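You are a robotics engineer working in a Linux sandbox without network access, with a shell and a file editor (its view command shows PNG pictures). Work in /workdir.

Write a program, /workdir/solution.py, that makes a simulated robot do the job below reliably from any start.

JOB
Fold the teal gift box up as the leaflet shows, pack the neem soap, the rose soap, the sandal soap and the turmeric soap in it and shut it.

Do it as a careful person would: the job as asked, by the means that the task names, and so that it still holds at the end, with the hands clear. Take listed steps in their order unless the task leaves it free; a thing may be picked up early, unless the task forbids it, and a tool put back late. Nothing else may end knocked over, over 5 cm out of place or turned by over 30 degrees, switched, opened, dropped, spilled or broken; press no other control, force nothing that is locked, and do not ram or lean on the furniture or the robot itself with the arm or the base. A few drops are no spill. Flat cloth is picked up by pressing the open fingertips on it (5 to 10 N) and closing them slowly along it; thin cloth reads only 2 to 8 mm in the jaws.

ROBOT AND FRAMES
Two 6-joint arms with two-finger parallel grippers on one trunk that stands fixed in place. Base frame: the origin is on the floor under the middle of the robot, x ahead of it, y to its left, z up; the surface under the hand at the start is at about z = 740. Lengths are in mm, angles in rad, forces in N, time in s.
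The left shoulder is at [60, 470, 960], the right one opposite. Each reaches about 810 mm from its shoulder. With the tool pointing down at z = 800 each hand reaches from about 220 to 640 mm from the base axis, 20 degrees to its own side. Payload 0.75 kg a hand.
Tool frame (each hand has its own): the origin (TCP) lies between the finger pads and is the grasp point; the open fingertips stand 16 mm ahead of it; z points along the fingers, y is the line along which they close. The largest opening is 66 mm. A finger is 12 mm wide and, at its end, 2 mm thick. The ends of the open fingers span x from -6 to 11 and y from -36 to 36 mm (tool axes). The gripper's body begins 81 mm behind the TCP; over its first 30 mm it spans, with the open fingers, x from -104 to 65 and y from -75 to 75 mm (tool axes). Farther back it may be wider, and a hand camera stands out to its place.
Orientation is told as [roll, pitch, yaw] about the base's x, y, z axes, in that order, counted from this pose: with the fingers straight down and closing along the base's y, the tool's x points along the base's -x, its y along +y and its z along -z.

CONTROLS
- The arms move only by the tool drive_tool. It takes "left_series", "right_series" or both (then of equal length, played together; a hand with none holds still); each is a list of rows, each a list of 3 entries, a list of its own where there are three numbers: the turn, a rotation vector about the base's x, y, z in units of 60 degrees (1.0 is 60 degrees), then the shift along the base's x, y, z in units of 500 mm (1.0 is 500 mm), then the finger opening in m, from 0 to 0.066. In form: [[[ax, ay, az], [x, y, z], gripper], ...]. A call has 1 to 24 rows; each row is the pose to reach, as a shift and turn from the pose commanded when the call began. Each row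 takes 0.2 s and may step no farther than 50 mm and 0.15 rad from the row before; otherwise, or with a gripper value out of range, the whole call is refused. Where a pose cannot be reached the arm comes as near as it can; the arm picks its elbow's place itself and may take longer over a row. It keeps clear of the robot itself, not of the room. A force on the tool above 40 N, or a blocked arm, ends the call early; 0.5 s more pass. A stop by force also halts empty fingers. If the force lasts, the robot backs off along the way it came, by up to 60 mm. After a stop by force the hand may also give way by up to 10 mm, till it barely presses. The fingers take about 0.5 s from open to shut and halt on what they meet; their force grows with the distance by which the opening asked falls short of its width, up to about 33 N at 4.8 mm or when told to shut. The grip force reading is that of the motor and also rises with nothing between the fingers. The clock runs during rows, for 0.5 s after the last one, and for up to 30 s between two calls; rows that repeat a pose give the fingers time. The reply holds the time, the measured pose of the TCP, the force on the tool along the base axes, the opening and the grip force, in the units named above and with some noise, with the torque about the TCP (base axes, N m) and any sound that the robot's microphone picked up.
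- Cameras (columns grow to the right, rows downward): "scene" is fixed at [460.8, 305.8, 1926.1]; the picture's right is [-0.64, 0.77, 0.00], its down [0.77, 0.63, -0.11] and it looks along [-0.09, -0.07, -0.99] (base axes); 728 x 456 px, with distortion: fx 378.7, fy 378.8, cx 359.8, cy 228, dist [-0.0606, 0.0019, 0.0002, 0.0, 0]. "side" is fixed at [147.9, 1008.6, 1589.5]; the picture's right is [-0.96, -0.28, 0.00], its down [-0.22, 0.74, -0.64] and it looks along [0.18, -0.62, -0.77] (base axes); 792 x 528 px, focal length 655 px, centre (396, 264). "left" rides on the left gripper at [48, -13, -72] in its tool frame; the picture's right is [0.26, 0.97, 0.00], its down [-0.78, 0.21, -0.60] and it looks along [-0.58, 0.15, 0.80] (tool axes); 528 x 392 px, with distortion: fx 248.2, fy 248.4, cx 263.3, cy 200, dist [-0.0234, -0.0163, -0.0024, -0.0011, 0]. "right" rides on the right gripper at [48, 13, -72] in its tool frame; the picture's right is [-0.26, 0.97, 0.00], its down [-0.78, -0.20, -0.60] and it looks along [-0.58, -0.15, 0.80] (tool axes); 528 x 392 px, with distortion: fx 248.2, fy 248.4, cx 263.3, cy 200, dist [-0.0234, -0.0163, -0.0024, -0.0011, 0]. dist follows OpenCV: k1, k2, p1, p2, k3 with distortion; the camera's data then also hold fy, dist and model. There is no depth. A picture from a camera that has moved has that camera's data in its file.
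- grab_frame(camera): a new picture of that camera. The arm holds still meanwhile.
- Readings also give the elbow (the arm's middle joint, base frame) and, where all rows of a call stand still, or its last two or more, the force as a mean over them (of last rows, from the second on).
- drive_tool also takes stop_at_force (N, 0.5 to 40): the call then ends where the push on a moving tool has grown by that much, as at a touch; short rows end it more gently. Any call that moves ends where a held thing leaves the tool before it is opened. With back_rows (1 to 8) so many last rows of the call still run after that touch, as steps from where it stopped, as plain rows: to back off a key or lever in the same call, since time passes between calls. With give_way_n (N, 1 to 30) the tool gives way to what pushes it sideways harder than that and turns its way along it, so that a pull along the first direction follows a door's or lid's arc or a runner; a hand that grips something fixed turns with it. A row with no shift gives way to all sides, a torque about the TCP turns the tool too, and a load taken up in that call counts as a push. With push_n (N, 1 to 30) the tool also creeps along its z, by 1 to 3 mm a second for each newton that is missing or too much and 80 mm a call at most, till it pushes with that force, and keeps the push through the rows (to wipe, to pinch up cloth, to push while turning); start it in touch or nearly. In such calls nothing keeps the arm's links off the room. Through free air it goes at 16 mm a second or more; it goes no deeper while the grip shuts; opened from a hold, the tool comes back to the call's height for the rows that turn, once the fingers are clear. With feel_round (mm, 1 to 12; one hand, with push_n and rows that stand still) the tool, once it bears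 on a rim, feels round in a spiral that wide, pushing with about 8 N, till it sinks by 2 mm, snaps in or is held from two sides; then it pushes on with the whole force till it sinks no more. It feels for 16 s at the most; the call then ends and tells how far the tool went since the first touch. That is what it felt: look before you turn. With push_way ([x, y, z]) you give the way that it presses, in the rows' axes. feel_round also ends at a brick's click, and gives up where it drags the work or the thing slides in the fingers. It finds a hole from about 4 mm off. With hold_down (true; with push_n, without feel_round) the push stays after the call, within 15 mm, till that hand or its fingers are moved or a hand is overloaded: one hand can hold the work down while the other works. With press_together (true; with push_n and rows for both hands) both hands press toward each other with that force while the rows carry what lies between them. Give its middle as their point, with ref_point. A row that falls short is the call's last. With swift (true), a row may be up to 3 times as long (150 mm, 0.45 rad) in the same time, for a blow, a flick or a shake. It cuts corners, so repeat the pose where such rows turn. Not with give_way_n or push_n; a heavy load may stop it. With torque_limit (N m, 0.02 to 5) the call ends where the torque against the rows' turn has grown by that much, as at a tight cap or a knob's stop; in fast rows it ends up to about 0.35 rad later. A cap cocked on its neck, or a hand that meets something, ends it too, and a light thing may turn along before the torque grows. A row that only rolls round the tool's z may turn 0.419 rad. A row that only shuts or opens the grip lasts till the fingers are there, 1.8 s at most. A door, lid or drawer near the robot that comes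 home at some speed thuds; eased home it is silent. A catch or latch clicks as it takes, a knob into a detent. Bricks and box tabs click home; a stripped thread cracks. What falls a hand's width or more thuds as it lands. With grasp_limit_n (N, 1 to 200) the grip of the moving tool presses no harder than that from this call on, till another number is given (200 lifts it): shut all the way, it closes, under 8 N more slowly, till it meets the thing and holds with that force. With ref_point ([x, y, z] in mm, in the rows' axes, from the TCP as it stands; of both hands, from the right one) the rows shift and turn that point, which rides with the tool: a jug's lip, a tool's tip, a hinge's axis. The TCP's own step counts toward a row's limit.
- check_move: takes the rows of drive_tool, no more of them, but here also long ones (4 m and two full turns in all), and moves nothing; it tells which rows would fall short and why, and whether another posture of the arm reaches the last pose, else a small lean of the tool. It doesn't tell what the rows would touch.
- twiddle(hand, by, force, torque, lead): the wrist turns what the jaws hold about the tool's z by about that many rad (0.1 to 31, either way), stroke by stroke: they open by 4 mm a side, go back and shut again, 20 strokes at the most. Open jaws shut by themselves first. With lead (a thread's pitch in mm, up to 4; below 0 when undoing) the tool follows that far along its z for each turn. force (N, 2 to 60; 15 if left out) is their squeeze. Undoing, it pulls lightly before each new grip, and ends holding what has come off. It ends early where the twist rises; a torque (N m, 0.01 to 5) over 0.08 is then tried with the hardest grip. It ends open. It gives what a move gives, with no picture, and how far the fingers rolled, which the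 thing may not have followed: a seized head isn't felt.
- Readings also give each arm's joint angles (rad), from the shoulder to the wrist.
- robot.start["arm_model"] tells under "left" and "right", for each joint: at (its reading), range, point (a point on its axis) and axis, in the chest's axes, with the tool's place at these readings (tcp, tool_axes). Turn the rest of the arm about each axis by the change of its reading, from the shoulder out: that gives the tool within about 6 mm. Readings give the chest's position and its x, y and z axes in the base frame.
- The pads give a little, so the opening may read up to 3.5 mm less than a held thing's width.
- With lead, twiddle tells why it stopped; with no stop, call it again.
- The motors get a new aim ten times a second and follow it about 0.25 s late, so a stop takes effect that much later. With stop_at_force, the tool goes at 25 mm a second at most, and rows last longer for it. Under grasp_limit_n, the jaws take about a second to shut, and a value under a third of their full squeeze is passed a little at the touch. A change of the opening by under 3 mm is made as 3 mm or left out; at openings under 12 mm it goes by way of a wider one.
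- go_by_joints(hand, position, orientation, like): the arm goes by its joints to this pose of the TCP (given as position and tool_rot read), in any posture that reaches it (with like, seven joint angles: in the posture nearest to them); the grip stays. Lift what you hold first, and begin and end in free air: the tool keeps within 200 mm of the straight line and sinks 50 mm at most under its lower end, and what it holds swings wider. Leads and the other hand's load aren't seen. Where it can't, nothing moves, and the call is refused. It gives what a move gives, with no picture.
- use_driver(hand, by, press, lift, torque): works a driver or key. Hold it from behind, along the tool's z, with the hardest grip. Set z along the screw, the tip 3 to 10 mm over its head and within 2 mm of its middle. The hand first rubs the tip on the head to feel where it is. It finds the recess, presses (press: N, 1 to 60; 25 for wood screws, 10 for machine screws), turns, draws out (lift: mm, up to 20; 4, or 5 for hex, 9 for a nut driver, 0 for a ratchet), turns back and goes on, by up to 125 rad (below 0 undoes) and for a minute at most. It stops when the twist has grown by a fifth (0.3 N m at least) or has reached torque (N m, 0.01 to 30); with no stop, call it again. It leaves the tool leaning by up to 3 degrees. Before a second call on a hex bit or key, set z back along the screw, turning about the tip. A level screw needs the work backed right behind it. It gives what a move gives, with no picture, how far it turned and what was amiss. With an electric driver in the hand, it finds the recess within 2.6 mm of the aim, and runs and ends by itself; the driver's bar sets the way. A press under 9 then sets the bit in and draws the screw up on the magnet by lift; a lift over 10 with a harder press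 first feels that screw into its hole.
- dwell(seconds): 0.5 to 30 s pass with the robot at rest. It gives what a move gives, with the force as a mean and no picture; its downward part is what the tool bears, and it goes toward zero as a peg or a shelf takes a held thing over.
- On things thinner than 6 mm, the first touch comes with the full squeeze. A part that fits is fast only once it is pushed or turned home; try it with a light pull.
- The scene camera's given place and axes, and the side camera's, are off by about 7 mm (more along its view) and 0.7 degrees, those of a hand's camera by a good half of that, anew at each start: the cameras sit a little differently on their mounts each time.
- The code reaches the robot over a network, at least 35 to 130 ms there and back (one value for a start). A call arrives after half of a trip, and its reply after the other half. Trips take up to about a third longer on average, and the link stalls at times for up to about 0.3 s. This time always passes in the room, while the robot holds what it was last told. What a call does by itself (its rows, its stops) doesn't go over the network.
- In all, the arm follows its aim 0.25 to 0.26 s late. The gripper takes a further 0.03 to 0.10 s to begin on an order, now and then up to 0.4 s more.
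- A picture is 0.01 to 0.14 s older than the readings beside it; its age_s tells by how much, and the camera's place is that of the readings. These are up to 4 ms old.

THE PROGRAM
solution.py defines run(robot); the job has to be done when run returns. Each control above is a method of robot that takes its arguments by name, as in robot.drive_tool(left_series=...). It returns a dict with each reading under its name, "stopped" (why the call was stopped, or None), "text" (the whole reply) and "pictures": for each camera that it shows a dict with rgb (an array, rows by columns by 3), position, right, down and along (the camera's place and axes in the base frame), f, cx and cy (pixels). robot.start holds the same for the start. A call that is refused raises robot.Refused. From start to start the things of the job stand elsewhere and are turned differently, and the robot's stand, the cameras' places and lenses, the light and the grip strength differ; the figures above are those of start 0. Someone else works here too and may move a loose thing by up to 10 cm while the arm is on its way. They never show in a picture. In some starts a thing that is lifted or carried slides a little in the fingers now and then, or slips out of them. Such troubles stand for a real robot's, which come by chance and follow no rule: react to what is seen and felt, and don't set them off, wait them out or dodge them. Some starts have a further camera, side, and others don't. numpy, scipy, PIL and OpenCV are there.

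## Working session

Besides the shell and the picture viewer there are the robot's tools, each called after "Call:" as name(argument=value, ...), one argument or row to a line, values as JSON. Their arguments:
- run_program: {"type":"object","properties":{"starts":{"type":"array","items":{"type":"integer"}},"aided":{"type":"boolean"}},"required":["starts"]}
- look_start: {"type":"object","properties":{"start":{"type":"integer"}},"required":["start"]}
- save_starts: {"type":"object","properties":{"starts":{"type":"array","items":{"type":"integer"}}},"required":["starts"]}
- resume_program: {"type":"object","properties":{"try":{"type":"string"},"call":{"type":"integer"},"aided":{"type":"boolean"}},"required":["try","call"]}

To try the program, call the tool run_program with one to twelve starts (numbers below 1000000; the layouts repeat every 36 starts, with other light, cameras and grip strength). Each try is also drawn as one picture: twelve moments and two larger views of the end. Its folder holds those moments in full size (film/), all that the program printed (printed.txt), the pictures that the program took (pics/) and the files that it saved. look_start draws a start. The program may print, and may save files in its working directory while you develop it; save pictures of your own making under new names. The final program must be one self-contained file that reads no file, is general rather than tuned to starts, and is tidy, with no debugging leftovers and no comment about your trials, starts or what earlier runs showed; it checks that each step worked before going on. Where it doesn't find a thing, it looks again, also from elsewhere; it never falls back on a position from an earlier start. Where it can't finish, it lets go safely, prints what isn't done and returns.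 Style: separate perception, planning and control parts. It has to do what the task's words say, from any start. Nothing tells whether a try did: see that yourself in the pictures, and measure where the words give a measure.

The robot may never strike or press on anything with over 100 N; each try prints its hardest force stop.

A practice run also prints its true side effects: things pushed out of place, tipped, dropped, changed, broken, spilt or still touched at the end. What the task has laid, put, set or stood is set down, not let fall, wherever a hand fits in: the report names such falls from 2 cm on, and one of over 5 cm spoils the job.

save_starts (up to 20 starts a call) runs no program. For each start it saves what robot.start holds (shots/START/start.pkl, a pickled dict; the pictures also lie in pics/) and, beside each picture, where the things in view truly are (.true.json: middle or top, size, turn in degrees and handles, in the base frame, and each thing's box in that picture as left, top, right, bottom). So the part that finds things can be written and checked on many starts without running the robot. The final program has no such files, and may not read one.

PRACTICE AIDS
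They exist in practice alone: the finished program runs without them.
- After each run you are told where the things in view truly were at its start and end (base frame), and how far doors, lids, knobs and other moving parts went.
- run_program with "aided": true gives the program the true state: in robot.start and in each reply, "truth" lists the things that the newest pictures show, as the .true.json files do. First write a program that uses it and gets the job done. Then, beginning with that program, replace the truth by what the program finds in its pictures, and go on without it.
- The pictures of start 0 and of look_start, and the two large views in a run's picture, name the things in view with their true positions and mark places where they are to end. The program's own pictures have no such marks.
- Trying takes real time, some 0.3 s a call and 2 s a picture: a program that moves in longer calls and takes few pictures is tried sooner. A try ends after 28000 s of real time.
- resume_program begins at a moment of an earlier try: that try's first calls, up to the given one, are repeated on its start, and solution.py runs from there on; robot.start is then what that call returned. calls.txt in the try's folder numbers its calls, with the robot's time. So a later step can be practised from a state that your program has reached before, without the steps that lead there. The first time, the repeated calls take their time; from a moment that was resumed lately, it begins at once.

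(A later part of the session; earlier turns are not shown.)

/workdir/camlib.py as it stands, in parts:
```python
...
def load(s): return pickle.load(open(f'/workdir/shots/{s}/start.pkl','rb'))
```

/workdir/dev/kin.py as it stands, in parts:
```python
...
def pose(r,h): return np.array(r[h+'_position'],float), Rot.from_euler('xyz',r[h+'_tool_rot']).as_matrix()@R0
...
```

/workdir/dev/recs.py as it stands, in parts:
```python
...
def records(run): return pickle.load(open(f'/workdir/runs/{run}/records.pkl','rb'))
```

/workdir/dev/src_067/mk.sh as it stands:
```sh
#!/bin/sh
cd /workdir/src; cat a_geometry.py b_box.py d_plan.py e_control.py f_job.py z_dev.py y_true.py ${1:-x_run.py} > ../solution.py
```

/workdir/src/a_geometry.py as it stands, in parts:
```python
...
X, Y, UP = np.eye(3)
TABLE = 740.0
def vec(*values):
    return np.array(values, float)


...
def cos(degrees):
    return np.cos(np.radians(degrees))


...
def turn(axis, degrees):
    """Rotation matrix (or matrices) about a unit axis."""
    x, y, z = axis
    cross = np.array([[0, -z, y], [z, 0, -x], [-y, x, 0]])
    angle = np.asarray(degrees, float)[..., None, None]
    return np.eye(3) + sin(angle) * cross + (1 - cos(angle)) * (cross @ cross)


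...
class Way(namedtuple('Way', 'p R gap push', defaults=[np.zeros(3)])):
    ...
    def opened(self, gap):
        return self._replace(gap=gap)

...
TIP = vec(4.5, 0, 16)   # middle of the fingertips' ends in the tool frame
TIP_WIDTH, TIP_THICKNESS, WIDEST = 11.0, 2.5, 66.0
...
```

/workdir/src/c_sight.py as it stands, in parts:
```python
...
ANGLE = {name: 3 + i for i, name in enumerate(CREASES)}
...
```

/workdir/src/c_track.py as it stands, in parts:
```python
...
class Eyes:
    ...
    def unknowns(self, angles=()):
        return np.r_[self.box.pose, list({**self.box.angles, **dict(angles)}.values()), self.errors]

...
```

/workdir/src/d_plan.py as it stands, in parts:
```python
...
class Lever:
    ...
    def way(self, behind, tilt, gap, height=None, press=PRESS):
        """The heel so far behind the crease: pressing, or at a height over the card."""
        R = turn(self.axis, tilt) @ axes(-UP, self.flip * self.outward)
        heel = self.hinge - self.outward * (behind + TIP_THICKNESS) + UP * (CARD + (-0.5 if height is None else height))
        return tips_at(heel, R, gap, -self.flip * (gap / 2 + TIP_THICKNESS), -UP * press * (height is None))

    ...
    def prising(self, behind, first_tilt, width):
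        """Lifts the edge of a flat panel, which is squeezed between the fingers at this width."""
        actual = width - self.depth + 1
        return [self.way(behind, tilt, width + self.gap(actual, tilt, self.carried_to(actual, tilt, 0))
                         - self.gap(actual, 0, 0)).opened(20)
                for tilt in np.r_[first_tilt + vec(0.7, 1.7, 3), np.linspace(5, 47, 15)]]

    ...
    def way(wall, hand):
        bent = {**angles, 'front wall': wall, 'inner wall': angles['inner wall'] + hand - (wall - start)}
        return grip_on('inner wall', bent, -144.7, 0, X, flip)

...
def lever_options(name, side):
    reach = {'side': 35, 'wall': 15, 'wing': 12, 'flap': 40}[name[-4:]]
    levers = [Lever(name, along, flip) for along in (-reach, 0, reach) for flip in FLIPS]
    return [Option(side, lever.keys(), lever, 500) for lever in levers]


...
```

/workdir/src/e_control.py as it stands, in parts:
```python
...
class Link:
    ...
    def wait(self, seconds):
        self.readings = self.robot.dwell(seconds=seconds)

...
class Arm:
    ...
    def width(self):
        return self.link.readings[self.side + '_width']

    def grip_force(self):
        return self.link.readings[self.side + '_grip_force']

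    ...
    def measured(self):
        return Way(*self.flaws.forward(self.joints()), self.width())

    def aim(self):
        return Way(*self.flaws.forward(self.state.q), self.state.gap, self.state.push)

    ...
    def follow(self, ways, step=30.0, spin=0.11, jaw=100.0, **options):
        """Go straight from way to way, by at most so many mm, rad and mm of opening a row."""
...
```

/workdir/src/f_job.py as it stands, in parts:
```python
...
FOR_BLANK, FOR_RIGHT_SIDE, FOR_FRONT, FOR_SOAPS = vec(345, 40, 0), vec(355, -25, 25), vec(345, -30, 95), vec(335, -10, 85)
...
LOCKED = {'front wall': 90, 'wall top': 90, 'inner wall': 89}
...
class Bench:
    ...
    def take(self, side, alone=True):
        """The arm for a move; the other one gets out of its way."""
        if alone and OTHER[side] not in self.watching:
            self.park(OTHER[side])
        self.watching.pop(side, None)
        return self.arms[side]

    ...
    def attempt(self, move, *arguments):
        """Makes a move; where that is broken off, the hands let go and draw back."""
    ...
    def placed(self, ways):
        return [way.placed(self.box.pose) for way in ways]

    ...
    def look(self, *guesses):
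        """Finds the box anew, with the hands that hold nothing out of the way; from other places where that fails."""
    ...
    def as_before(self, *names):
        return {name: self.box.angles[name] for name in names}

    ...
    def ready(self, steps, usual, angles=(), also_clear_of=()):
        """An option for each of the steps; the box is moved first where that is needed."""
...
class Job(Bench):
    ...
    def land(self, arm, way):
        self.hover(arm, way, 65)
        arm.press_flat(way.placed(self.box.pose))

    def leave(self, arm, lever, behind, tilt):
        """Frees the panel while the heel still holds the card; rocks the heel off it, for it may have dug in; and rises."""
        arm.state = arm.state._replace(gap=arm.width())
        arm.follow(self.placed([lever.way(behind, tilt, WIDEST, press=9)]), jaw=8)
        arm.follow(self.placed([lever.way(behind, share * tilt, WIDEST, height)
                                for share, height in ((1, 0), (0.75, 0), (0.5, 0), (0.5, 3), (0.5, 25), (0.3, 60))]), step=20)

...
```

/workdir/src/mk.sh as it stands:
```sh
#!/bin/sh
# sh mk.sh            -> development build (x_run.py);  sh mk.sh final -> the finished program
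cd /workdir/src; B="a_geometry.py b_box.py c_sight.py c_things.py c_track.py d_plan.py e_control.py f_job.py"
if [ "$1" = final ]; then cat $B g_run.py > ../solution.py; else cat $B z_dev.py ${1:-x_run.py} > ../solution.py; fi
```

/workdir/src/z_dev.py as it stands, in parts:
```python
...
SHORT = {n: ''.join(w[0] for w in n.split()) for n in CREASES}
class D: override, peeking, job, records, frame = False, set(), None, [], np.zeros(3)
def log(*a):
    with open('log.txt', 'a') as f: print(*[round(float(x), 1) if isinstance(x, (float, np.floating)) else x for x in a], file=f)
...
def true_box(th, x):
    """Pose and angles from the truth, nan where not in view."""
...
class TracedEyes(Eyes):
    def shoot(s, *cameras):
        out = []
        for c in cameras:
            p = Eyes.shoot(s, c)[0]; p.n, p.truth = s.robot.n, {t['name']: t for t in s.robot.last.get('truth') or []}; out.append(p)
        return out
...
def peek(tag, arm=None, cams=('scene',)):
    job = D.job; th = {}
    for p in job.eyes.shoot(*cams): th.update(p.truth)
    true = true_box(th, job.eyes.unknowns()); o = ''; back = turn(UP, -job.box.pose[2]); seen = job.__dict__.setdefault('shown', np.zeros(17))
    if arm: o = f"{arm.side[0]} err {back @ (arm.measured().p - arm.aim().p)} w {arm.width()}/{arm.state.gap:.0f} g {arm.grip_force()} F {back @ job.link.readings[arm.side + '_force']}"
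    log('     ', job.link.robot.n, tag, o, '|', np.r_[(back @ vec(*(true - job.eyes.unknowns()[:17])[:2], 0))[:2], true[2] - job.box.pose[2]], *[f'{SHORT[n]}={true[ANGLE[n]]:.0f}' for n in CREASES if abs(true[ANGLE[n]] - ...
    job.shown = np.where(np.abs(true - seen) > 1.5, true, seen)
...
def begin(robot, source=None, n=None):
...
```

Call:
resume_program(
  try="079_start33",
  call=348,
  aided=true,
)

```text
start 33: the program ran to its end; ended at 990 s after 191 calls; force stops 0; side effects: soap dish was pushed out of place; picture: runs/080_start33/film.png
truly, at the start (base frame, mm): teal gift box middle [409.0, 319.0, 741.0], turned -86.0 degrees; neem soap middle [429.0, -127.0, 754.0], turned -174.0 degrees; teal gift box inside top [411.0, 319.0, 743.0], turned -86.0 degrees; rose soap middle [425.0, -43.0, 754.0], turned -179.0 degrees; sandal soap middle [325.0, -132.0, 754.0], turned 179.0 degrees; turmeric soap middle [321.0, -48.0, 754.0], turned -175.0 degrees; teal gift box front wall middle [318.0, 313.0, 741.0], turned to -0.0 degrees (shut 90.0, open 0.0); teal gift box left side middle [401.0, 445.0, 741.0], turned to 0.0 degrees (shut 90.0, open 0.0); teal gift box wall top middle [291.0, 312.0, 741.0], turned to -0.0 degrees (shut 90.0, open 0.0); teal gift box back wall middle [500.0, 325.0, 741.0], turned to -0.0 degrees (shut 90.0, open 0.0); teal gift box left front ear middle [308.0, 438.0, 741.0], turned to -0.0 degrees (shut 90.0, open 0.0); teal gift box inner wall middle [264.0, 310.0, 741.0], turned to -0.0 degrees (shut 90.0, open 0.0); teal gift box left back ear middle [491.0, 450.0, 741.0], turned to 0.0 degrees (shut 90.0, open 0.0); teal gift box right side middle [417.0, 194.0, 741.0], turned to 0.0 degrees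 (shut 90.0, open 0.0); teal gift box right front ear middle [325.0, 188.0, 741.0], turned to -0.0 degrees (shut 90.0, open 0.0); teal gift box right back ear middle [507.0, 200.0, 741.0], turned to 0.0 degrees (shut 90.0, open 0.0)
truly, at the end (base frame, mm): teal gift box middle [336.0, -39.0, 742.0], turned 5.0 degrees; neem soap middle [734.0, -244.0, 754.0], turned -175.0 degrees; teal gift box inside top [336.0, -38.0, 743.0], turned 5.0 degrees; rose soap middle [731.0, -160.0, 754.0], turned -180.0 degrees; sandal soap middle [630.0, -248.0, 754.0], turned 178.0 degrees; turmeric soap middle [627.0, -164.0, 754.0], turned -176.0 degrees; teal gift box inner wall middle [344.0, -123.0, 801.0], turned to 78.6 degrees (shut 90.0, open 0.0); teal gift box wall top middle [345.0, -138.0, 782.0], turned to 6.6 degrees (shut 90.0, open 0.0); teal gift box right front ear middle [417.0, -99.0, 768.0], turned to 83.9 degrees (shut 90.0, open 0.0); teal gift box front wall middle [344.0, -121.0, 760.0], turned to 50.7 degrees (shut 90.0, open 0.0); guest soap tray middle [680.0, -204.0, 747.0], turned 92.0 degrees; teal gift box lid flap middle [314.0, 217.0, 742.0], turned to 0.0 degrees (shut 90.0, open 0.0); teal gift box left front ear middle [268.0, -111.0, 768.0], turned to 86.3 degrees (shut 90.0, open 0.0); teal gift box right side middle [440.0, -30.0, 766.0], turned to 85.2 degrees (shut 90.0, open 0.0); teal gift box lid middle [321.0, 136.0, 742.0], turned to -0.0 degrees (shut 90.0, open 0.0); teal gift box left lid wing middle [206.0, 129.0, 742.0], turned to 0.0 degrees (shut 90.0, open 0.0)
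truly, parts that move: teal gift box front wall turns from 90 (shut) to 0 (open) degrees: -0 at the start, -0.3 to 90.4 on the way, 50.7 at the end; teal gift box left side turns from 90 (shut) to 0 (open) degrees: 0 at the start, 0 to 144.3 on the way, 85.2 at the end; teal gift box wall top turns from 90 (shut) to 0 (open) degrees: -0 at the start, -0.1 to 18.7 on the way, 6.6 at the end; teal gift box back wall turns from 90 (shut) to 0 (open) degrees: -0 at the start, -1.3 to 0.9 on the way, 0 at the end; teal gift box left front ear turns from 90 (shut) to 0 (open) degrees: -0 at the start, -22.7 to 151.6 on the way, 86.3 at the end; teal gift box inner wall turns from 90 (shut) to 0 (open) degrees: -0 at the start, -0 to 139.9 on the way, 78.6 at the end; teal gift box left back ear turns from 90 (shut) to 0 (open) degrees: 0 at the start, -22.7 to 152.5 on the way, 86.3 at the end; teal gift box right side turns from 90 (shut) to 0 (open) degrees: 0 at the start, 0 to 144.7 on the way, 85.2 at the end
UNFINISHED locking the front wall the inner wall does not lock
```

```bash
cd /workdir/runs; head -14 080_start33/log.txt | cut -c1-170
```

```text
== locking the front wall
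  crease_wall_top
   touch right -0.2 err [-0.2, 1.2, 0.5]
      356 L1667 r err [-0.  1.  1.] w 21.9/21 g 2.2 F [-15.  10.  24.] | [-2. -2. -0.] wt=9 iw=74 ls=85 lfe=85 lbe=87 rs=85 rfe=84 rbe=85
      359 L1668 r err [-0.  1.  1.] w 20.3/12 g 13.3 F [-17.  12.  26.] | [-1. -2. -0.] iw=81
      362 L1669 r err [-2.  1. -1.] w 10.1/12 g 5.9 F [-21.  11.  27.] | [ 4. -3. -0.] wt=17 iw=103
      365 held r err [-2.  1. -1.] w 9.9/12 g 4.9 F [-18.   9.  27.] | [ 4. -3. -0.]
371 t718 look [338 -35  94] e [-2.2  1.  -0.1] 283/2  wt=40(7) iw=26(62) 1.1s
  roll_front
   touch left -1.7 err [1.1, -1.7, 0.5]
  raise_wall
   pinch 2.2 21.9
389 t753 look [340 -36  94] e [-1.   1.   0.3] 164/2  fw=18(25) wt=44 0.8s
      396 L1704 r err [-2. -0. -5.] w 65.9/66 g 0.1 F [  8. -11.  -8.] | [-1. -1. -0.] fw=90 wt=6 iw=62 lfe=90 rs=84 rfe=90
```

```bash
cd /workdir/src; cat > x_run.py <<'E'
def stroke(self, arm, lever, behind, tilt, F, P, n, extra=0):
    log('stroke', behind, tilt, F, P, n)
    pk = lambda t: peek(t, arm, ('scene', 'left'))
    lever.PRESS = P
    self.land(arm, lever.way(behind, 0, WIDEST - 1, press=P))
    arm.follow(self.placed([lever.way(behind, 0, behind + 9, press=P)]), jaw=4, grasp_limit_n=F); pk('closed')
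    shut = (behind + 2) * cos(tilt) - 0.6 - extra
    w = behind + 7
    ways = [lever.way(behind, tilt * t, w + (shut + 1 - w) * t, press=P).opened(shut) for t in np.linspace(0, 1, n)]
    arm.follow(self.placed(ways[:1] * 2 + ways[1:n // 2 + 1])); pk('half')
    arm.follow(self.placed(ways[n // 2 + 1:])); pk('full')
    self.link.wait(3); pk('held')
    self.leave(arm, lever, behind, tilt); pk('left')
    self.look(self.as_before('wall top'), {'wall top': 60, 'inner wall': 30})
def run(robot):
    job = begin(robot, '079_start33', 348)
    lever = job.ready([lever_options('inner wall', 'right')], FOR_FRONT)[0].choice
    for args in ((24, 24, 15, 20, 7), (34, 20, 20, 22, 7)):
        job.attempt(stroke, job, job.take('right'), lever, *args)
        if D.records[-1]['true'][ANGLE['wall top']] > 30: break
E
sh mk.sh
```

```text
(no output)
```

Call:
resume_program(
  try="079_start33",
  call=348,
  aided=true,
)

```text
start 33: the program crashed; ended at 704 s after 13 calls; force stops 1, the hardest at 46 N; side effects: soap dish was pushed out of place; picture: runs/081_start33/film.png
truly, at the start (base frame, mm): teal gift box middle [409.0, 319.0, 741.0], turned -86.0 degrees; neem soap middle [429.0, -127.0, 754.0], turned -174.0 degrees; teal gift box inside top [411.0, 319.0, 743.0], turned -86.0 degrees; rose soap middle [425.0, -43.0, 754.0], turned -179.0 degrees; sandal soap middle [325.0, -132.0, 754.0], turned 179.0 degrees; turmeric soap middle [321.0, -48.0, 754.0], turned -175.0 degrees; teal gift box front wall middle [318.0, 313.0, 741.0], turned to -0.0 degrees (shut 90.0, open 0.0); teal gift box left side middle [401.0, 445.0, 741.0], turned to 0.0 degrees (shut 90.0, open 0.0); teal gift box wall top middle [291.0, 312.0, 741.0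], turned to -0.0 degrees (shut 90.0, open 0.0); teal gift box back wall middle [500.0, 325.0, 741.0], turned to -0.0 degrees (shut 90.0, open 0.0); teal gift box left front ear middle [308.0, 438.0, 741.0], turned to -0.0 degrees (shut 90.0, open 0.0); teal gift box inner wall middle [264.0, 310.0, 741.0], turned to -0.0 degrees (shut 90.0, open 0.0); teal gift box left back ear middle [491.0, 450.0, 741.0], turned to 0.0 degrees (shut 90.0, open 0.0); teal gift box right side middle [417.0, 194.0, 741.0], turned to 0.0 degrees (shut 90.0, open 0.0); teal gift box right front ear middle [325.0, 188.0, 741.0], turned to -0.0 degrees (shut 90.0, open 0.0); teal gift box right back ear middle [507.0, 200.0, 741.0], turned to 0.0 degrees (shut 90.0, open 0.0)
truly, at the end (base frame, mm): teal gift box middle [338.0, -28.0, 742.0], turned 4.0 degrees; neem soap middle [734.0, -244.0, 754.0], turned -175.0 degrees; teal gift box inside top [338.0, -26.0, 743.0], turned 4.0 degrees; rose soap middle [731.0, -160.0, 754.0], turned -180.0 degrees; sandal soap middle [630.0, -248.0, 754.0], turned 178.0 degrees; turmeric soap middle [627.0, -164.0, 754.0], turned -176.0 degrees; teal gift box inner wall middle [346.0, -156.0, 766.0], turned to 65.6 degrees (shut 90.0, open 0.0); teal gift box left front ear middle [268.0, -99.0, 768.0], turned to 84.8 degrees (shut 90.0, open 0.0); teal gift box front wall middle [344.0, -119.0, 742.0], turned to 0.6 degrees (shut 90.0, open 0.0); teal gift box wall top middle [346.0, -146.0, 742.0], turned to 7.3 degrees (shut 90.0, open 0.0); teal gift box right front ear middle [417.0, -89.0, 768.0], turned to 83.5 degrees (shut 90.0, open 0.0); teal gift box left side middle [234.0, -35.0, 766.0], turned to 85.1 degrees (shut 90.0, open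 0.0); teal gift box right side middle [441.0, -21.0, 766.0], turned to 85.3 degrees (shut 90.0, open 0.0); teal gift box left back ear middle [257.0, 31.0, 768.0], turned to 86.5 degrees (shut 90.0, open 0.0); teal gift box right back ear middle [410.0, 42.0, 768.0], turned to 85.3 degrees (shut 90.0, open 0.0); teal gift box back wall middle [332.0, 63.0, 742.0], turned to -0.0 degrees (shut 90.0, open 0.0)
truly, parts that move: teal gift box front wall turns from 90 (shut) to 0 (open) degrees: -0 at the start, -0 to 0.6 on the way, 0.6 at the end; teal gift box left side turns from 90 (shut) to 0 (open) degrees: 0 at the start, 0 to 85.1 on the way, 85.1 at the end; teal gift box wall top turns from 90 (shut) to 0 (open) degrees: -0 at the start, -0 to 19.9 on the way, 7.3 at the end; teal gift box back wall turns from 90 (shut) to 0 (open) degrees: -0 at the start, -0 to -0 on the way, -0 at the end; teal gift box left front ear turns from 90 (shut) to 0 (open) degrees: -0 at the start, -0 to 84.8 on the way, 84.8 at the end; teal gift box inner wall turns from 90 (shut) to 0 (open) degrees: -0 at the start, -0 to 121 on the way, 65.6 at the end; teal gift box left back ear turns from 90 (shut) to 0 (open) degrees: 0 at the start, 0 to 86.6 on the way, 86.5 at the end; teal gift box right side turns from 90 (shut) to 0 (open) degrees: 0 at the start, 0 to 85.3 on the way, 85.3 at the end
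Traceback (most recent call last):
  File "solution.py", line 2007, in run
    if D.records[-1]['true'][ANGLE['wall top']] > 30: break
       ~~~~~~~~~^^^^
IndexError: list index out of range
```

```bash
cd /workdir/runs; cat 081_start33/log.txt | cut -c1-170
```

```text
stroke 24 24 15 20 7
   touch right -0.1 err [-0.6, 0.7, 0.5]
      356 closed r err [-0.  1.  1.] w 33.8/33 g 1.9 F [-14.  10.  27.] | [-1. -2.  0.] wt=10 iw=74 ls=85 lfe=85 lbe=87 rs=85 rfe=84 rbe=85
      359 half r err [-1.  1.  1.] w 29.9/23 g 18.3 F [-17.  12.  28.] | [-1. -2.  0.] wt=16 iw=121
  !! 360 ['r'] stopped in row 3 (right hand): the force on the tool passed its limit  [] [1 4 5]
  free_hands
```

```bash
cd /workdir/src; cat > x_run.py <<'E'
def stroke(self, arm, lever, behind, t0, F, P):
    log('stroke', behind, t0, F, P)
    pk = lambda t: peek(t, arm, ('scene', 'left'))
    way = lambda t, g: lever.way(behind, t, g, press=P)
    self.land(arm, way(0, 50))
    arm.follow(self.placed([way(0, behind + 14), way(t0, behind + 12), way(t0, behind + 8)]), jaw=4, grasp_limit_n=F); pk('closed')
    w, shut = behind + 7, behind - 3
    arm.follow(self.placed([way(t0, w).opened(shut)] * 2)); pk('pinched')
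    for ts in ((-2, 1, 4), (7, 10), (14, 18), (22, 26)):
        w = arm.width()
        arm.follow(self.placed([way(t, w - 0.5).opened(shut) for t in ts])); pk(f't{ts[-1]}')
    self.leave(arm, lever, behind, 26); pk('left')
    self.look(self.as_before('wall top'), {'wall top': 60, 'inner wall': 30})
def run(robot):
    job = begin(robot, '079_start33', 348)
    lever = job.ready([lever_options('inner wall', 'right')], FOR_FRONT)[0].choice
    for args in ((22, -5.5, 14, 17), (16, -7, 18, 19)):
        if not job.attempt(stroke, job, job.take('right'), lever, *args): job.look()
        if D.records[-1]['true'][ANGLE['wall top']] > 30: break
E
sh mk.sh
```

```text
(no output)
```

Call:
resume_program(
  try="079_start33",
  call=348,
  aided=true,
)

```text
start 33: the program ran to its end; ended at 741 s after 60 calls; force stops 1, the hardest at 40 N; side effects: soap dish was pushed out of place; picture: runs/082_start33/film.png
truly, at the start (base frame, mm): teal gift box middle [409.0, 319.0, 741.0], turned -86.0 degrees; neem soap middle [429.0, -127.0, 754.0], turned -174.0 degrees; teal gift box inside top [411.0, 319.0, 743.0], turned -86.0 degrees; rose soap middle [425.0, -43.0, 754.0], turned -179.0 degrees; sandal soap middle [325.0, -132.0, 754.0], turned 179.0 degrees; turmeric soap middle [321.0, -48.0, 754.0], turned -175.0 degrees; teal gift box front wall middle [318.0, 313.0, 741.0], turned to -0.0 degrees (shut 90.0, open 0.0); teal gift box left side middle [401.0, 445.0, 741.0], turned to 0.0 degrees (shut 90.0, open 0.0); teal gift box wall top middle [291.0, 312.0, 741.0], turned to -0.0 degrees (shut 90.0, open 0.0); teal gift box back wall middle [500.0, 325.0, 741.0], turned to -0.0 degrees (shut 90.0, open 0.0); teal gift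 box left front ear middle [308.0, 438.0, 741.0], turned to -0.0 degrees (shut 90.0, open 0.0); teal gift box inner wall middle [264.0, 310.0, 741.0], turned to -0.0 degrees (shut 90.0, open 0.0); teal gift box left back ear middle [491.0, 450.0, 741.0], turned to 0.0 degrees (shut 90.0, open 0.0); teal gift box right side middle [417.0, 194.0, 741.0], turned to 0.0 degrees (shut 90.0, open 0.0); teal gift box right front ear middle [325.0, 188.0, 741.0], turned to -0.0 degrees (shut 90.0, open 0.0); teal gift box right back ear middle [507.0, 200.0, 741.0], turned to 0.0 degrees (shut 90.0, open 0.0)
truly, at the end (base frame, mm): teal gift box middle [338.0, -15.0, 742.0], turned 4.0 degrees; neem soap middle [734.0, -244.0, 754.0], turned -175.0 degrees; teal gift box inside top [338.0, -13.0, 743.0], turned 4.0 degrees; rose soap middle [731.0, -160.0, 754.0], turned -180.0 degrees; sandal soap middle [630.0, -248.0, 754.0], turned 178.0 degrees; turmeric soap middle [627.0, -164.0, 754.0], turned -176.0 degrees; teal gift box inner wall middle [346.0, -141.0, 766.0], turned to 68.9 degrees (shut 90.0, open 0.0); teal gift box wall top middle [346.0, -133.0, 742.0], turned to 8.7 degrees (shut 90.0, open 0.0); guest soap tray middle [680.0, -204.0, 747.0], turned 92.0 degrees; teal gift box right front ear middle [417.0, -76.0, 768.0], turned to 83.5 degrees (shut 90.0, open 0.0); teal gift box lid flap middle [321.0, 242.0, 742.0], turned to 0.0 degrees (shut 90.0, open 0.0); teal gift box front wall middle [344.0, -105.0, 742.0], turned to -0.0 degrees (shut 90.0, open 0.0); teal gift box left front ear middle [268.0, -85.0, 768.0], turned to 84.8 degrees (shut 90.0, open 0.0); teal gift box lid middle [326.0, 161.0, 741.0], turned to 0.0 degrees (shut 90.0, open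 0.0); teal gift box left lid wing middle [212.0, 156.0, 742.0], turned to 0.0 degrees (shut 90.0, open 0.0); teal gift box right side middle [441.0, -8.0, 766.0], turned to 85.2 degrees (shut 90.0, open 0.0)
truly, parts that move: teal gift box front wall turns from 90 (shut) to 0 (open) degrees: -0 at the start, -0.3 to -0 on the way, -0 at the end; teal gift box left side turns from 90 (shut) to 0 (open) degrees: 0 at the start, 0 to 85.1 on the way, 85.1 at the end; teal gift box wall top turns from 90 (shut) to 0 (open) degrees: -0 at the start, -0 to 21.8 on the way, 8.7 at the end; teal gift box back wall turns from 90 (shut) to 0 (open) degrees: -0 at the start, -0 to -0 on the way, -0 at the end; teal gift box left front ear turns from 90 (shut) to 0 (open) degrees: -0 at the start, -0 to 84.8 on the way, 84.8 at the end; teal gift box inner wall turns from 90 (shut) to 0 (open) degrees: -0 at the start, -0 to 122.9 on the way, 68.9 at the end; teal gift box left back ear turns from 90 (shut) to 0 (open) degrees: 0 at the start, 0 to 86.6 on the way, 86.5 at the end; teal gift box right side turns from 90 (shut) to 0 (open) degrees: 0 at the start, 0 to 85.3 on the way, 85.2 at the end
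```

```bash
cd /workdir/runs; cat 082_start33/log.txt | cut -c1-150
```

```text
stroke 22 -5.5 14 17
   touch right -0.2 err [1.2, 1.8, 0.5]
      356 closed r err [-0. -1.  1.] w 31.8/30 g 5.8 F [-2. -3. 26.] | [-1. -2.  0.] wt=8 iw=69 ls=85 lfe=85 lbe=87 rs=85 rfe=84 rbe=85
      359 pinched r err [-1. -1.  1.] w 29.8/19 g 13.4 F [-6.  2. 26.] | [-1. -2. -0.] iw=75
      362 t4 r err [-0. -1.  0.] w 29.1/19 g 11.4 F [-15.  10.  25.] | [-1. -2. -0.] wt=16 iw=80
      365 t10 r err [-0. -1.  0.] w 28.5/19 g 11.2 F [-16.   9.  24.] | [-1. -2. -0.] iw=88
      368 t18 r err [ 1. -1. -0.] w 24.2/19 g 9.3 F [-16.   6.  22.] | [-1. -2. -0.] iw=115
      371 t26 r err [ 0. -1. -1.] w 21.3/19 g 2.4 F [-18.   7.  24.] | [-1. -2. -0.] iw=123
  !! 372 ['r'] stopped in row 1 (right hand): the force on the tool passed its limit  [] [-2 -3 -1]
  free_hands
377 t712 look [340 -16  93] e [-2.4  0.6 -0.3] 269/5  wt=65(5) iw=2(67) 0.8s
stroke 16 -7 18 19
   touch right -0.3 err [-0.0, -0.1, 0.5]
      385 closed r err [-3.  1.  1.] w 25.0/24 g 1.1 F [-10.   8.  22.] | [-3. -2.  0.] wt=7 iw=69
      388 pinched r err [-3.  0.  1.] w 21.3/13 g 19.0 F [-8.  4. 27.] | [-3. -2.  0.] iw=79
      391 t4 r err [-4.  1.  0.] w 20.6/13 g 18.0 F [-17.  12.  24.] | [-3. -2.  0.] wt=21 iw=84
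      394 t10 r err [-4.  0.  0.] w 20.3/13 g 16.9 F [-18.  10.  24.] | [-3. -2. -0.] iw=93
      397 t18 r err [-3.  1. -0.] w 17.6/13 g 10.2 F [-19.   9.  24.] | [-3. -2. -0.] wt=19 iw=114
      400 t26 r err [-3.  0. -0.] w 15.0/13 g 9.6 F [-20.   9.  26.] | [-3. -2. -0.] iw=123
      404 left r err [ 1.  1. -3.] w 65.9/66 g 0.1 F [ 13. -11.  -5.] | [ 1. -2.  0.] wt=9 iw=69
408 t741 look [340 -13  93] e [-2.1  1.1 -0.3] 301/1  wt=71(9) iw=2(69) 1.0s
```

```bash
cd /workdir; cat > /tmp/t3.py <<'E'
import pickle,glob,numpy as np,os
for f in sorted(glob.glob('runs/0[67]*/records.pkl')):
    try: m,recs=pickle.load(open(f,'rb'))
    except Exception as e: continue
    out=[]
    for r in recs:
        th=r.get('th',{})
        g=lambda n: th.get('teal gift box '+n,{}).get('now')
        if any('wall top' in q and 'front wall' not in q for q in r['guesses']) and len(out)<7: out.append((g('wall top'),g('inner wall')))
    if out: print(f.split('/')[1],out)
E
python3 /tmp/t3.py; grep -l "wt=\|iw=" runs/0[3-6]*/printed.txt | tr '\n' ' '
```

```text
072_start3 [(16.0, 1.0), (22.8, 1.4), (35.4, 2.6), (60.2, 3.7)]
079_start1 [(12.1, 0.3), (26.2, 2.7), (12.8, 1.8), (29.7, 4.1), (62.3, 5.5)]
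079_start10 [(5.4, 11.0), (7.4, 31.3), (9.3, 60.8)]
079_start3 [(7.3, 8.9), (11.1, 18.0), (14.6, 30.0), (16.2, 52.1), (16.2, 55.0)]
079_start33 [(5.2, 15.3), (6.1, 36.6), (7.3, 62.0)]
079_start6 [(17.8, -0.6), (33.2, -0.1), (44.8, 0.8), (61.1, 1.4)]
runs/030_start9/printed.txt runs/034_start9/printed.txt runs/035_start9/printed.txt runs/036_start9/printed.txt runs/037_start9/printed.txt runs/039_start9/printed.txt runs/042_start9/printed.txt runs/043_start9/printed.txt runs/044_start9/printed.txt runs/045_start9/printed.txt runs/046_start9/printed.txt runs/047_start9/printed.txt runs/048_start9/printed.txt runs/049_start9/printed.txt runs/050_start9/printed.txt runs/051_start9/printed.txt runs/052_start9/printed.txt runs/053_start9/printed.txt runs/054_start9/printed.txt runs/055_start9/printed.txt runs/056_start9/printed.txt runs/057_start9/printed.txt runs/058_start9/printed.txt runs/059_start9/printed.txt runs/060_start9/printed.txt runs/061_start9/printed.txt runs/063_start9/printed.txt runs/064_start9/printed.txt runs/065_start9/printed.txt runs/066_start9/printed.txt runs/067_start9/printed.txt 
```

```bash
cd /workdir/src; cat > x_run.py <<'E'
def pk(t, arm):
    job = D.job; th = {}
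    for p in job.eyes.shoot('scene', 'left'): th.update(p.truth)
    true = true_box(th, job.eyes.unknowns()); back = turn(UP, -job.box.pose[2])
    with np.printoptions(precision=1):
        log('  ', t, 'err', back @ (arm.measured().p - arm.aim().p), 'w', arm.width(), 'g', arm.grip_force(), 'F', np.int32(back @ job.link.readings['right_force']), 'du', (back @ vec(*(true[:2] - job.box.pose[:2]), 0))[0], *[f'{SHORT[n]}={true[ANGLE[n]]:.1f}' for n in LOCKED])
def prise(self, arm, lever, F, P):
    behind, tilt = lever.close, -3
    gap = lever.depth + behind + 4
    W = lambda w: w._replace(push=-P * UP)
    self.land(arm, W(lever.way(behind, tilt, gap))); pk('landed', arm)
    arm.follow(self.placed([W(lever.way(behind, tilt, gap - 4.5).opened(20))]), grasp_limit_n=F)
    self.link.wait(0.5); pk('pinched', arm)
    ways = [W(w) for w in lever.prising(behind, tilt, arm.width())]
    for a, b in ((0, 3), (3, 5), (5, 7), (7, 9), (9, 12), (12, 15), (15, 18)):
        arm.follow(self.placed(ways[a:b])); pk(f't{5 + 3 * (b - 4)}', arm)
    self.link.wait(4); pk('held', arm)
    self.leave(arm, lever, behind, 47); pk('left', arm)
def run(robot):
    job = begin(robot, '079_start33', 304)
    lever = job.ready([lever_options('inner wall', 'right')], FOR_FRONT)[0].choice
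    job.attempt(prise, job, job.take('right'), lever, 11, 17)
E
sh mk.sh
```

```text
(no output)
```

Call:
resume_program(
  try="079_start33",
  call=304,
  aided=true,
)

```text
start 33: the program ran to its end; ended at 635 s after 40 calls; force stops 0; side effects: soap dish was pushed out of place; picture: runs/083_start33/film.png
truly, at the start (base frame, mm): teal gift box middle [409.0, 319.0, 741.0], turned -86.0 degrees; neem soap middle [429.0, -127.0, 754.0], turned -174.0 degrees; teal gift box inside top [411.0, 319.0, 743.0], turned -86.0 degrees; rose soap middle [425.0, -43.0, 754.0], turned -179.0 degrees; sandal soap middle [325.0, -132.0, 754.0], turned 179.0 degrees; turmeric soap middle [321.0, -48.0, 754.0], turned -175.0 degrees; teal gift box front wall middle [318.0, 313.0, 741.0], turned to -0.0 degrees (shut 90.0, open 0.0); teal gift box left side middle [401.0, 445.0, 741.0], turned to 0.0 degrees (shut 90.0, open 0.0); teal gift box wall top middle [291.0, 312.0, 741.0], turned to -0.0 degrees (shut 90.0, open 0.0); teal gift box back wall middle [500.0, 325.0, 741.0], turned to -0.0 degrees (shut 90.0, open 0.0); teal gift box left front ear middle [308.0, 438.0, 741.0], turned to -0.0 degrees (shut 90.0, open 0.0); teal gift box inner wall middle [264.0, 310.0, 741.0], turned to -0.0 degrees (shut 90.0, open 0.0); teal gift box left back ear middle [491.0, 450.0, 741.0], turned to 0.0 degrees (shut 90.0, open 0.0); teal gift box right side middle [417.0, 194.0, 741.0], turned to 0.0 degrees (shut 90.0, open 0.0); teal gift box right front ear middle [325.0, 188.0, 741.0], turned to -0.0 degrees (shut 90.0, open 0.0); teal gift box right back ear middle [507.0, 200.0, 741.0], turned to 0.0 degrees (shut 90.0, open 0.0)
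truly, at the end (base frame, mm): teal gift box middle [331.0, -44.0, 742.0], turned 6.0 degrees; neem soap middle [734.0, -244.0, 754.0], turned -175.0 degrees; teal gift box inside top [331.0, -42.0, 743.0], turned 6.0 degrees; rose soap middle [731.0, -160.0, 754.0], turned -180.0 degrees; sandal soap middle [630.0, -248.0, 754.0], turned 178.0 degrees; turmeric soap middle [627.0, -164.0, 754.0], turned -176.0 degrees; teal gift box inner wall middle [346.0, -187.0, 750.0], turned to 17.3 degrees (shut 90.0, open 0.0); teal gift box wall top middle [343.0, -161.0, 742.0], turned to 3.1 degrees (shut 90.0, open 0.0); teal gift box front wall middle [340.0, -134.0, 742.0], turned to -0.9 degrees (shut 90.0, open 0.0); teal gift box left front ear middle [264.0, -116.0, 768.0], turned to 86.3 degrees (shut 90.0, open 0.0); teal gift box right front ear middle [412.0, -102.0, 768.0], turned to 83.7 degrees (shut 90.0, open 0.0); teal gift box left side middle [228.0, -55.0, 766.0], turned to 85.5 degrees (shut 90.0, open 0.0); teal gift box right side middle [434.0, -33.0, 766.0], turned to 85.3 degrees (shut 90.0, open 0.0); teal gift box left back ear middle [248.0, 12.0, 768.0], turned to 86.7 degrees (shut 90.0, open 0.0); teal gift box right back ear middle [400.0, 29.0, 768.0], turned to 85.5 degrees (shut 90.0, open 0.0); teal gift box back wall middle [321.0, 46.0, 742.0], turned to 0.1 degrees (shut 90.0, open 0.0)
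truly, parts that move: teal gift box front wall turns from 90 (shut) to 0 (open) degrees: -0 at the start, -1 to 0.4 on the way, -0.9 at the end; teal gift box left side turns from 90 (shut) to 0 (open) degrees: 0 at the start, 0 to 144.3 on the way, 85.5 at the end; teal gift box wall top turns from 90 (shut) to 0 (open) degrees: -0 at the start, -0.1 to 17.6 on the way, 3.1 at the end; teal gift box back wall turns from 90 (shut) to 0 (open) degrees: -0 at the start, -1.3 to 0.3 on the way, 0.1 at the end; teal gift box left front ear turns from 90 (shut) to 0 (open) degrees: -0 at the start, -22.7 to 151.6 on the way, 86.3 at the end; teal gift box inner wall turns from 90 (shut) to 0 (open) degrees: -0 at the start, -0 to 38.4 on the way, 17.3 at the end; teal gift box left back ear turns from 90 (shut) to 0 (open) degrees: 0 at the start, -22.7 to 152.5 on the way, 86.7 at the end; teal gift box right side turns from 90 (shut) to 0 (open) degrees: 0 at the start, 0 to 144.7 on the way, 85.3 at the end
```

```bash
cd /workdir/runs; cat 083_start33/log.txt | cut -c1-150
```

```text
   touch right -1.5 err [-0.8, -0.7, 0.5]
   landed err [-0.7  0.9  0.5] w 65.3 g 0.1 F [ 10 -11   6] du -0.7 fw=0.0 wt=-0.1 iw=0.1
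   pinched err [-5.4  0.2 -0.3] w 53.0 g 10.0 F [-14   8  23] du -1.8 fw=-0.0 wt=0.2 iw=0.1
   t2 err [-6.7  0.2 -0.6] w 52.8 g 10.0 F [-17  11  23] du 0.1 fw=-0.1 wt=2.0 iw=1.5
   t8 err [-5.8  0.  -1. ] w 52.6 g 9.5 F [-17  10  24] du 1.1 fw=-0.1 wt=6.3 iw=5.9
   t14 err [-5.  -0.2 -1.3] w 52.3 g 11.3 F [-14   7  23] du 2.0 fw=-0.1 wt=9.3 iw=9.2
   t20 err [-4.7 -0.3 -1.6] w 52.0 g 10.3 F [-18   8  21] du 2.0 fw=-0.1 wt=12.5 iw=12.3
   t29 err [-4.5 -0.  -1.9] w 49.4 g 11.1 F [-19   8  21] du 4.0 fw=-0.1 wt=17.6 iw=15.9
   t38 err [-3.8 -0.4 -2.5] w 48.3 g 10.4 F [-19   6  21] du 5.0 fw=-0.1 wt=17.5 iw=25.0
   t47 err [-2.6 -1.2 -2.9] w 43.4 g 11.2 F [-16   2  21] du 11.4 fw=-0.1 wt=12.9 iw=36.6
   held err [-2.2 -1.1 -3. ] w 43.4 g 10.6 F [-12   0  20] du 11.5 fw=-0.1 wt=11.1 iw=38.4
   left err [-0.5  0.7 -3.5] w 65.8 g 0.0 F [ 13 -10  -4] du 14.7 fw=-0.9 wt=3.1 iw=17.3
```

```bash
cd /workdir/runs; for r in 042 045 048; do echo == $r; grep -n "wt=\|iw=" ${r}_start9/printed.txt | cut -c1-150 | head -14; done
```

```text
== 042
17:232   bent  | 320 -16 741 101.0 wt=52 iw=8 ls=89 lfe=85 lbe=84 rs=87 rfe=84 rbe=85
20:249   bent  | 333 -68 742 100.0 wt=124 iw=5
22:259   bent  | 340 -65 742 101.0 wt=155 lfe=96 rfe=96
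26:286 raised  | 337 -32 741 91.0 fw=22 wt=91 iw=-0 lfe=86 rfe=84
27:293 standing err [-4. -1. -5.] w 66.1/66 grip 0.2 | 337 -32 741 91.0 fw=90 wt=83 lfe=92 rfe=100
29:297 tuck err [-3.  0.  1.] w 35.0/35 grip 3.0 | 337 -32 741 91.0 wt=89 iw=2 rs=89
30:299 tuck err [-2.  0.  7.] w 32.3/31 grip 5.3 | 337 -32 741 91.0 wt=97 iw=7 rfe=93
31:301 tuck err [ 0. -1. 14.] w 30.4/25 grip 9.6 | 337 -32 741 91.0 wt=99 iw=14
32:303 tuck err [ 3. -1. 14.] w 27.7/16 grip 8.3 | 337 -32 741 91.0 iw=31
33:305 click err [ 2. -2. 14.] w 16.7/0 grip 30.6 | 337 -31 741 91.0 iw=58 lfe=90 rfe=90
34:310 front  | 335 -32 742 90.0 fw=52 wt=84 iw=27 lfe=88 rfe=86
== 045
4:215   tilted err [-1. -4. -1.] w 42.9/20 grip 9.1 F [-14.   8.  22.] | 331 -59 742 103.0 wt=4 iw=46 ls=89 lfe=86 lbe=84 rs=86 rfe=84 rbe=86
6:225   bent  | 320 -44 742 104.0 iw=63
8:235   bent  | 320 -44 742 105.0 wt=5 iw=76
10:246   bent  | 319 -45 742 104.0 wt=10 iw=123
12:257   bent  | 317 -42 742 105.0 wt=11 iw=155
15:261 end  | 317 -34 742 105.0 wt=2 iw=91
== 048
4:212   tilted err [  3.   8. -12.] w 19.4/20 grip 0.1 F [-2.  1.  4.] | 329 -61 742 100.0 wt=7 ls=89 lfe=85 lbe=84 rs=87 rfe=84 rbe=86
7:224   tilted err [-4. -1. -3.] w 49.0/20 grip 9.6 F [-16.   8.  26.] | 330 -46 742 100.0 wt=40 iw=15
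9:234   bent  | 324 -45 742 101.0 wt=61 iw=16
11:244   bent  | 324 -43 742 101.0 wt=104 iw=14
13:262 raised  | 323 -40 741 102.0 fw=21 wt=58 iw=6
16:271 tuck err [-1.  1. -1.] w 49.0/50 grip 0.6 F [-11.  13.   4.] | 323 -40 741 102.0 wt=73 iw=7 lfe=92 rs=87 rfe=94
17:274 tuck err [-1.  1.  1.] w 46.0/47 grip 0.5 F [-15.  15.   4.] | 323 -40 741 102.0 wt=92 iw=12 rs=90
18:277 tuck err [2. 0. 8.] w 41.0/40 grip 2.0 F [ 2. -2. 12.] | 323 -40 741 102.0 wt=99 iw=25 rfe=93
19:281 tuck err [ 3. -2.  7.] w 28.9/29 grip 3.0 F [-14.  15.   3.] | 324 -40 742 102.0 iw=50 lfe=90 rfe=90
21:284 pinched err [ 6. -3. 10.] w 21.7/0 grip 30.9 F [ 15. -15.  -2.] | 325 -39 742 102.0 wt=96 iw=61
22:287 rock -5 err [ 4. -3.  9.] w 19.0/0 grip 29.4 F [ 11. -12.  -1.] | 325 -39 741 102.0 fw=89 iw=64
23:290 rock 0 err [ 3. -3. 11.] w 17.5/0 grip 25.6 F [  9. -10.   1.] | 325 -39 741 102.0 wt=94 iw=67
25:296 free err [ -1.   1. -10.] w 29.6/30 grip 0.1 F [ 0.  1. -9.] | 324 -40 741 102.0 fw=52 wt=59 iw=36 lfe=88 rs=89 rfe=86
```

```bash
cd /workdir/src; cat > x_run.py <<'E'
def pk(t, arm):
    job = D.job; th = {}
    for p in job.eyes.shoot('scene', 'left'): th.update(p.truth)
    true = true_box(th, job.eyes.unknowns()); back = turn(UP, -job.box.pose[2])
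    with np.printoptions(precision=1):
        log('  ', t, 'err', back @ (arm.measured().p - arm.aim().p), 'w', arm.width(), 'g', arm.grip_force(), 'F', np.int32(back @ job.link.readings['right_force']), 'du', (back @ vec(*(true[:2] - job.box.pose[:2]), 0))[0], *[f'{SHORT[n]}={true[ANGLE[n]]:.1f}' for n in LOCKED])
def tips(arm, lever):
    m = arm.measured(); R = m.R
    h = [(m.p + R @ (TIP + vec(0, s * (m.gap / 2 + 1), 0)))[2] - TABLE for s in (-lever.flip, lever.flip)]
    with np.printoptions(precision=2): log('     heel, toe', np.array(h), arm.link.readings['right_moment'])
def prise(self, arm, lever, F, P):
    behind, tilt = lever.close, -2.0
    gap = lever.depth + behind + 4
    W = lambda w: w._replace(push=-P * UP)
    self.land(arm, W(lever.way(behind, 0, gap))); tips(arm, lever)
    for t in (-1, -2, -3, -4, -5, -3, -2, -1, tilt):
        arm.follow(self.placed([W(lever.way(behind, t, gap))])); log('  t', t); tips(arm, lever)
    arm.follow(self.placed([W(lever.way(behind, tilt, gap - 4.5).opened(gap - 12))]), grasp_limit_n=F)
    self.link.wait(0.5); pk('pinched', arm); tips(arm, lever)
    ways = [W(w).opened(arm.width() - 7) for w in lever.prising(behind, tilt, arm.width())]
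    for a, b in ((0, 3), (3, 7), (7, 9), (9, 12), (12, 15), (15, 18)):
        arm.follow(self.placed(ways[a:b])); pk(f't{5 + 3 * (b - 4)}', arm)
    self.link.wait(4); pk('held', arm)
    self.leave(arm, lever, behind, 47); pk('left', arm)
def run(robot):
    job = begin(robot, '079_start33', 304)
    lever = job.ready([lever_options('inner wall', 'right')], FOR_FRONT)[0].choice
    job.attempt(prise, job, job.take('right'), lever, 7, 19)
E
sh mk.sh
```

```text
(no output)
```

Call:
resume_program(
  try="079_start33",
  call=304,
  aided=true,
)

```text
start 33: the program ran to its end; ended at 640 s after 43 calls; force stops 0; side effects: soap dish was pushed out of place; picture: runs/084_start33/film.png
truly, at the start (base frame, mm): teal gift box middle [409.0, 319.0, 741.0], turned -86.0 degrees; neem soap middle [429.0, -127.0, 754.0], turned -174.0 degrees; teal gift box inside top [411.0, 319.0, 743.0], turned -86.0 degrees; rose soap middle [425.0, -43.0, 754.0], turned -179.0 degrees; sandal soap middle [325.0, -132.0, 754.0], turned 179.0 degrees; turmeric soap middle [321.0, -48.0, 754.0], turned -175.0 degrees; teal gift box front wall middle [318.0, 313.0, 741.0], turned to -0.0 degrees (shut 90.0, open 0.0); teal gift box left side middle [401.0, 445.0, 741.0], turned to 0.0 degrees (shut 90.0, open 0.0); teal gift box wall top middle [291.0, 312.0, 741.0], turned to -0.0 degrees (shut 90.0, open 0.0); teal gift box back wall middle [500.0, 325.0, 741.0], turned to -0.0 degrees (shut 90.0, open 0.0); teal gift box left front ear middle [308.0, 438.0, 741.0], turned to -0.0 degrees (shut 90.0, open 0.0); teal gift box inner wall middle [264.0, 310.0, 741.0], turned to -0.0 degrees (shut 90.0, open 0.0); teal gift box left back ear middle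 [491.0, 450.0, 741.0], turned to 0.0 degrees (shut 90.0, open 0.0); teal gift box right side middle [417.0, 194.0, 741.0], turned to 0.0 degrees (shut 90.0, open 0.0); teal gift box right front ear middle [325.0, 188.0, 741.0], turned to -0.0 degrees (shut 90.0, open 0.0); teal gift box right back ear middle [507.0, 200.0, 741.0], turned to 0.0 degrees (shut 90.0, open 0.0)
truly, at the end (base frame, mm): teal gift box middle [335.0, -59.0, 742.0], turned 5.0 degrees; neem soap middle [734.0, -244.0, 754.0], turned -175.0 degrees; teal gift box inside top [335.0, -57.0, 743.0], turned 5.0 degrees; rose soap middle [731.0, -160.0, 754.0], turned -180.0 degrees; sandal soap middle [630.0, -248.0, 754.0], turned 178.0 degrees; turmeric soap middle [627.0, -164.0, 754.0], turned -176.0 degrees; teal gift box inner wall middle [349.0, -201.0, 752.0], turned to -0.9 degrees (shut 90.0, open 0.0); teal gift box wall top middle [347.0, -176.0, 743.0], turned to 21.0 degrees (shut 90.0, open 0.0); teal gift box front wall middle [344.0, -149.0, 742.0], turned to -0.0 degrees (shut 90.0, open 0.0); teal gift box left front ear middle [268.0, -131.0, 768.0], turned to 86.2 degrees (shut 90.0, open 0.0); teal gift box right front ear middle [416.0, -118.0, 768.0], turned to 83.7 degrees (shut 90.0, open 0.0); teal gift box left side middle [233.0, -68.0, 766.0], turned to 85.5 degrees (shut 90.0, open 0.0); teal gift box right side middle [438.0, -49.0, 766.0], turned to 85.3 degrees (shut 90.0, open 0.0); teal gift box left back ear middle [253.0, -1.0, 768.0], turned to 86.7 degrees (shut 90.0, open 0.0); teal gift box right back ear middle [406.0, 14.0, 768.0], turned to 85.5 degrees (shut 90.0, open 0.0); teal gift box back wall middle [327.0, 32.0, 742.0], turned to -0.0 degrees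 (shut 90.0, open 0.0)
truly, parts that move: teal gift box front wall turns from 90 (shut) to 0 (open) degrees: -0 at the start, -0.1 to -0 on the way, -0 at the end; teal gift box left side turns from 90 (shut) to 0 (open) degrees: 0 at the start, 0 to 85.6 on the way, 85.5 at the end; teal gift box wall top turns from 90 (shut) to 0 (open) degrees: -0 at the start, -0.1 to 43.7 on the way, 21 at the end; teal gift box back wall turns from 90 (shut) to 0 (open) degrees: -0 at the start, -0 to -0 on the way, -0 at the end; teal gift box left front ear turns from 90 (shut) to 0 (open) degrees: -0 at the start, -0 to 86.2 on the way, 86.2 at the end; teal gift box inner wall turns from 90 (shut) to 0 (open) degrees: -0 at the start, -0.9 to 14.6 on the way, -0.9 at the end; teal gift box left back ear turns from 90 (shut) to 0 (open) degrees: 0 at the start, 0 to 86.8 on the way, 86.7 at the end; teal gift box right side turns from 90 (shut) to 0 (open) degrees: 0 at the start, 0 to 85.4 on the way, 85.3 at the end
```

```bash
cd /workdir/runs; cat 084_start33/log.txt | cut -c1-150 | sed -e ':a' -e '/  t -[0-9.]*$/{N;s/\n */ /;ba' -e '}'
```

```text
   touch right -0.1 err [-0.3, -0.0, 0.5]
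     heel, toe [3.01 2.64] [0.82, 0.14, 0.23]
  t -1 heel, toe [3.08 1.57] [0.28, 0.16, 0.02]
  t -2 heel, toe [3.17 0.35] [0.28, 0.15, 0.05]
  t -3 heel, toe [3.58 0.13] [-0.78, 0.17, 0.04]
  t -4 heel, toe [4.89 0.11] [-0.96, 0.17, 0.06]
  t -5 heel, toe [5.98 0.09] [-0.98, 0.18, 0.09]
  t -3 heel, toe [4.07 0.13] [-0.39, -0.36, -0.1]
  t -2 heel, toe [3.16 0.22] [0.18, -0.31, -0.08]
  t -1 heel, toe [3.15 1.85] [1.02, -0.42, 0.07]
  t -2.0 heel, toe [3.13 0.24] [0.06, 0.17, 0.07]
   pinched err [-1.4  0.7  0.8] w 61.0 g 6.7 F [-12   9  23] du -1.7 fw=-0.0 wt=0.8 iw=0.1
     heel, toe [3.19 0.69] [1.01, -0.42, -0.05]
   t2 err [-1.   0.8  0.7] w 61.0 g 5.8 F [-12  10  24] du -1.7 fw=-0.1 wt=2.6 iw=2.2
   t14 err [-0.9  0.8  0.3] w 60.0 g 6.6 F [-16   9  25] du -1.7 fw=-0.1 wt=10.8 iw=10.1
   t20 err [-1.1  0.7 -0.2] w 59.5 g 5.3 F [-15   8  23] du -1.7 fw=-0.0 wt=14.3 iw=13.3
   t29 err [-1.2  0.8 -0.6] w 58.4 g 5.2 F [-17   6  23] du -1.7 fw=-0.0 wt=23.4 iw=14.6
   t38 err [-1.5  0.6 -0.5] w 57.1 g 7.6 F [-19   8  26] du -1.7 fw=-0.1 wt=33.9 iw=14.6
   t47 err [-1.5  0.9 -0.7] w 55.8 g 6.8 F [-21   8  28] du -0.7 fw=-0.0 wt=43.6 iw=14.4
   held err [-1.   0.9 -0.7] w 55.8 g 6.2 F [-17   6  26] du -0.7 fw=-0.0 wt=43.7 iw=14.4
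   left err [-0.8  0.9 -2. ] w 65.9 g 0.1 F [ 13 -10  -4] du -0.6 fw=-0.0 wt=21.0 iw=-0.9
```

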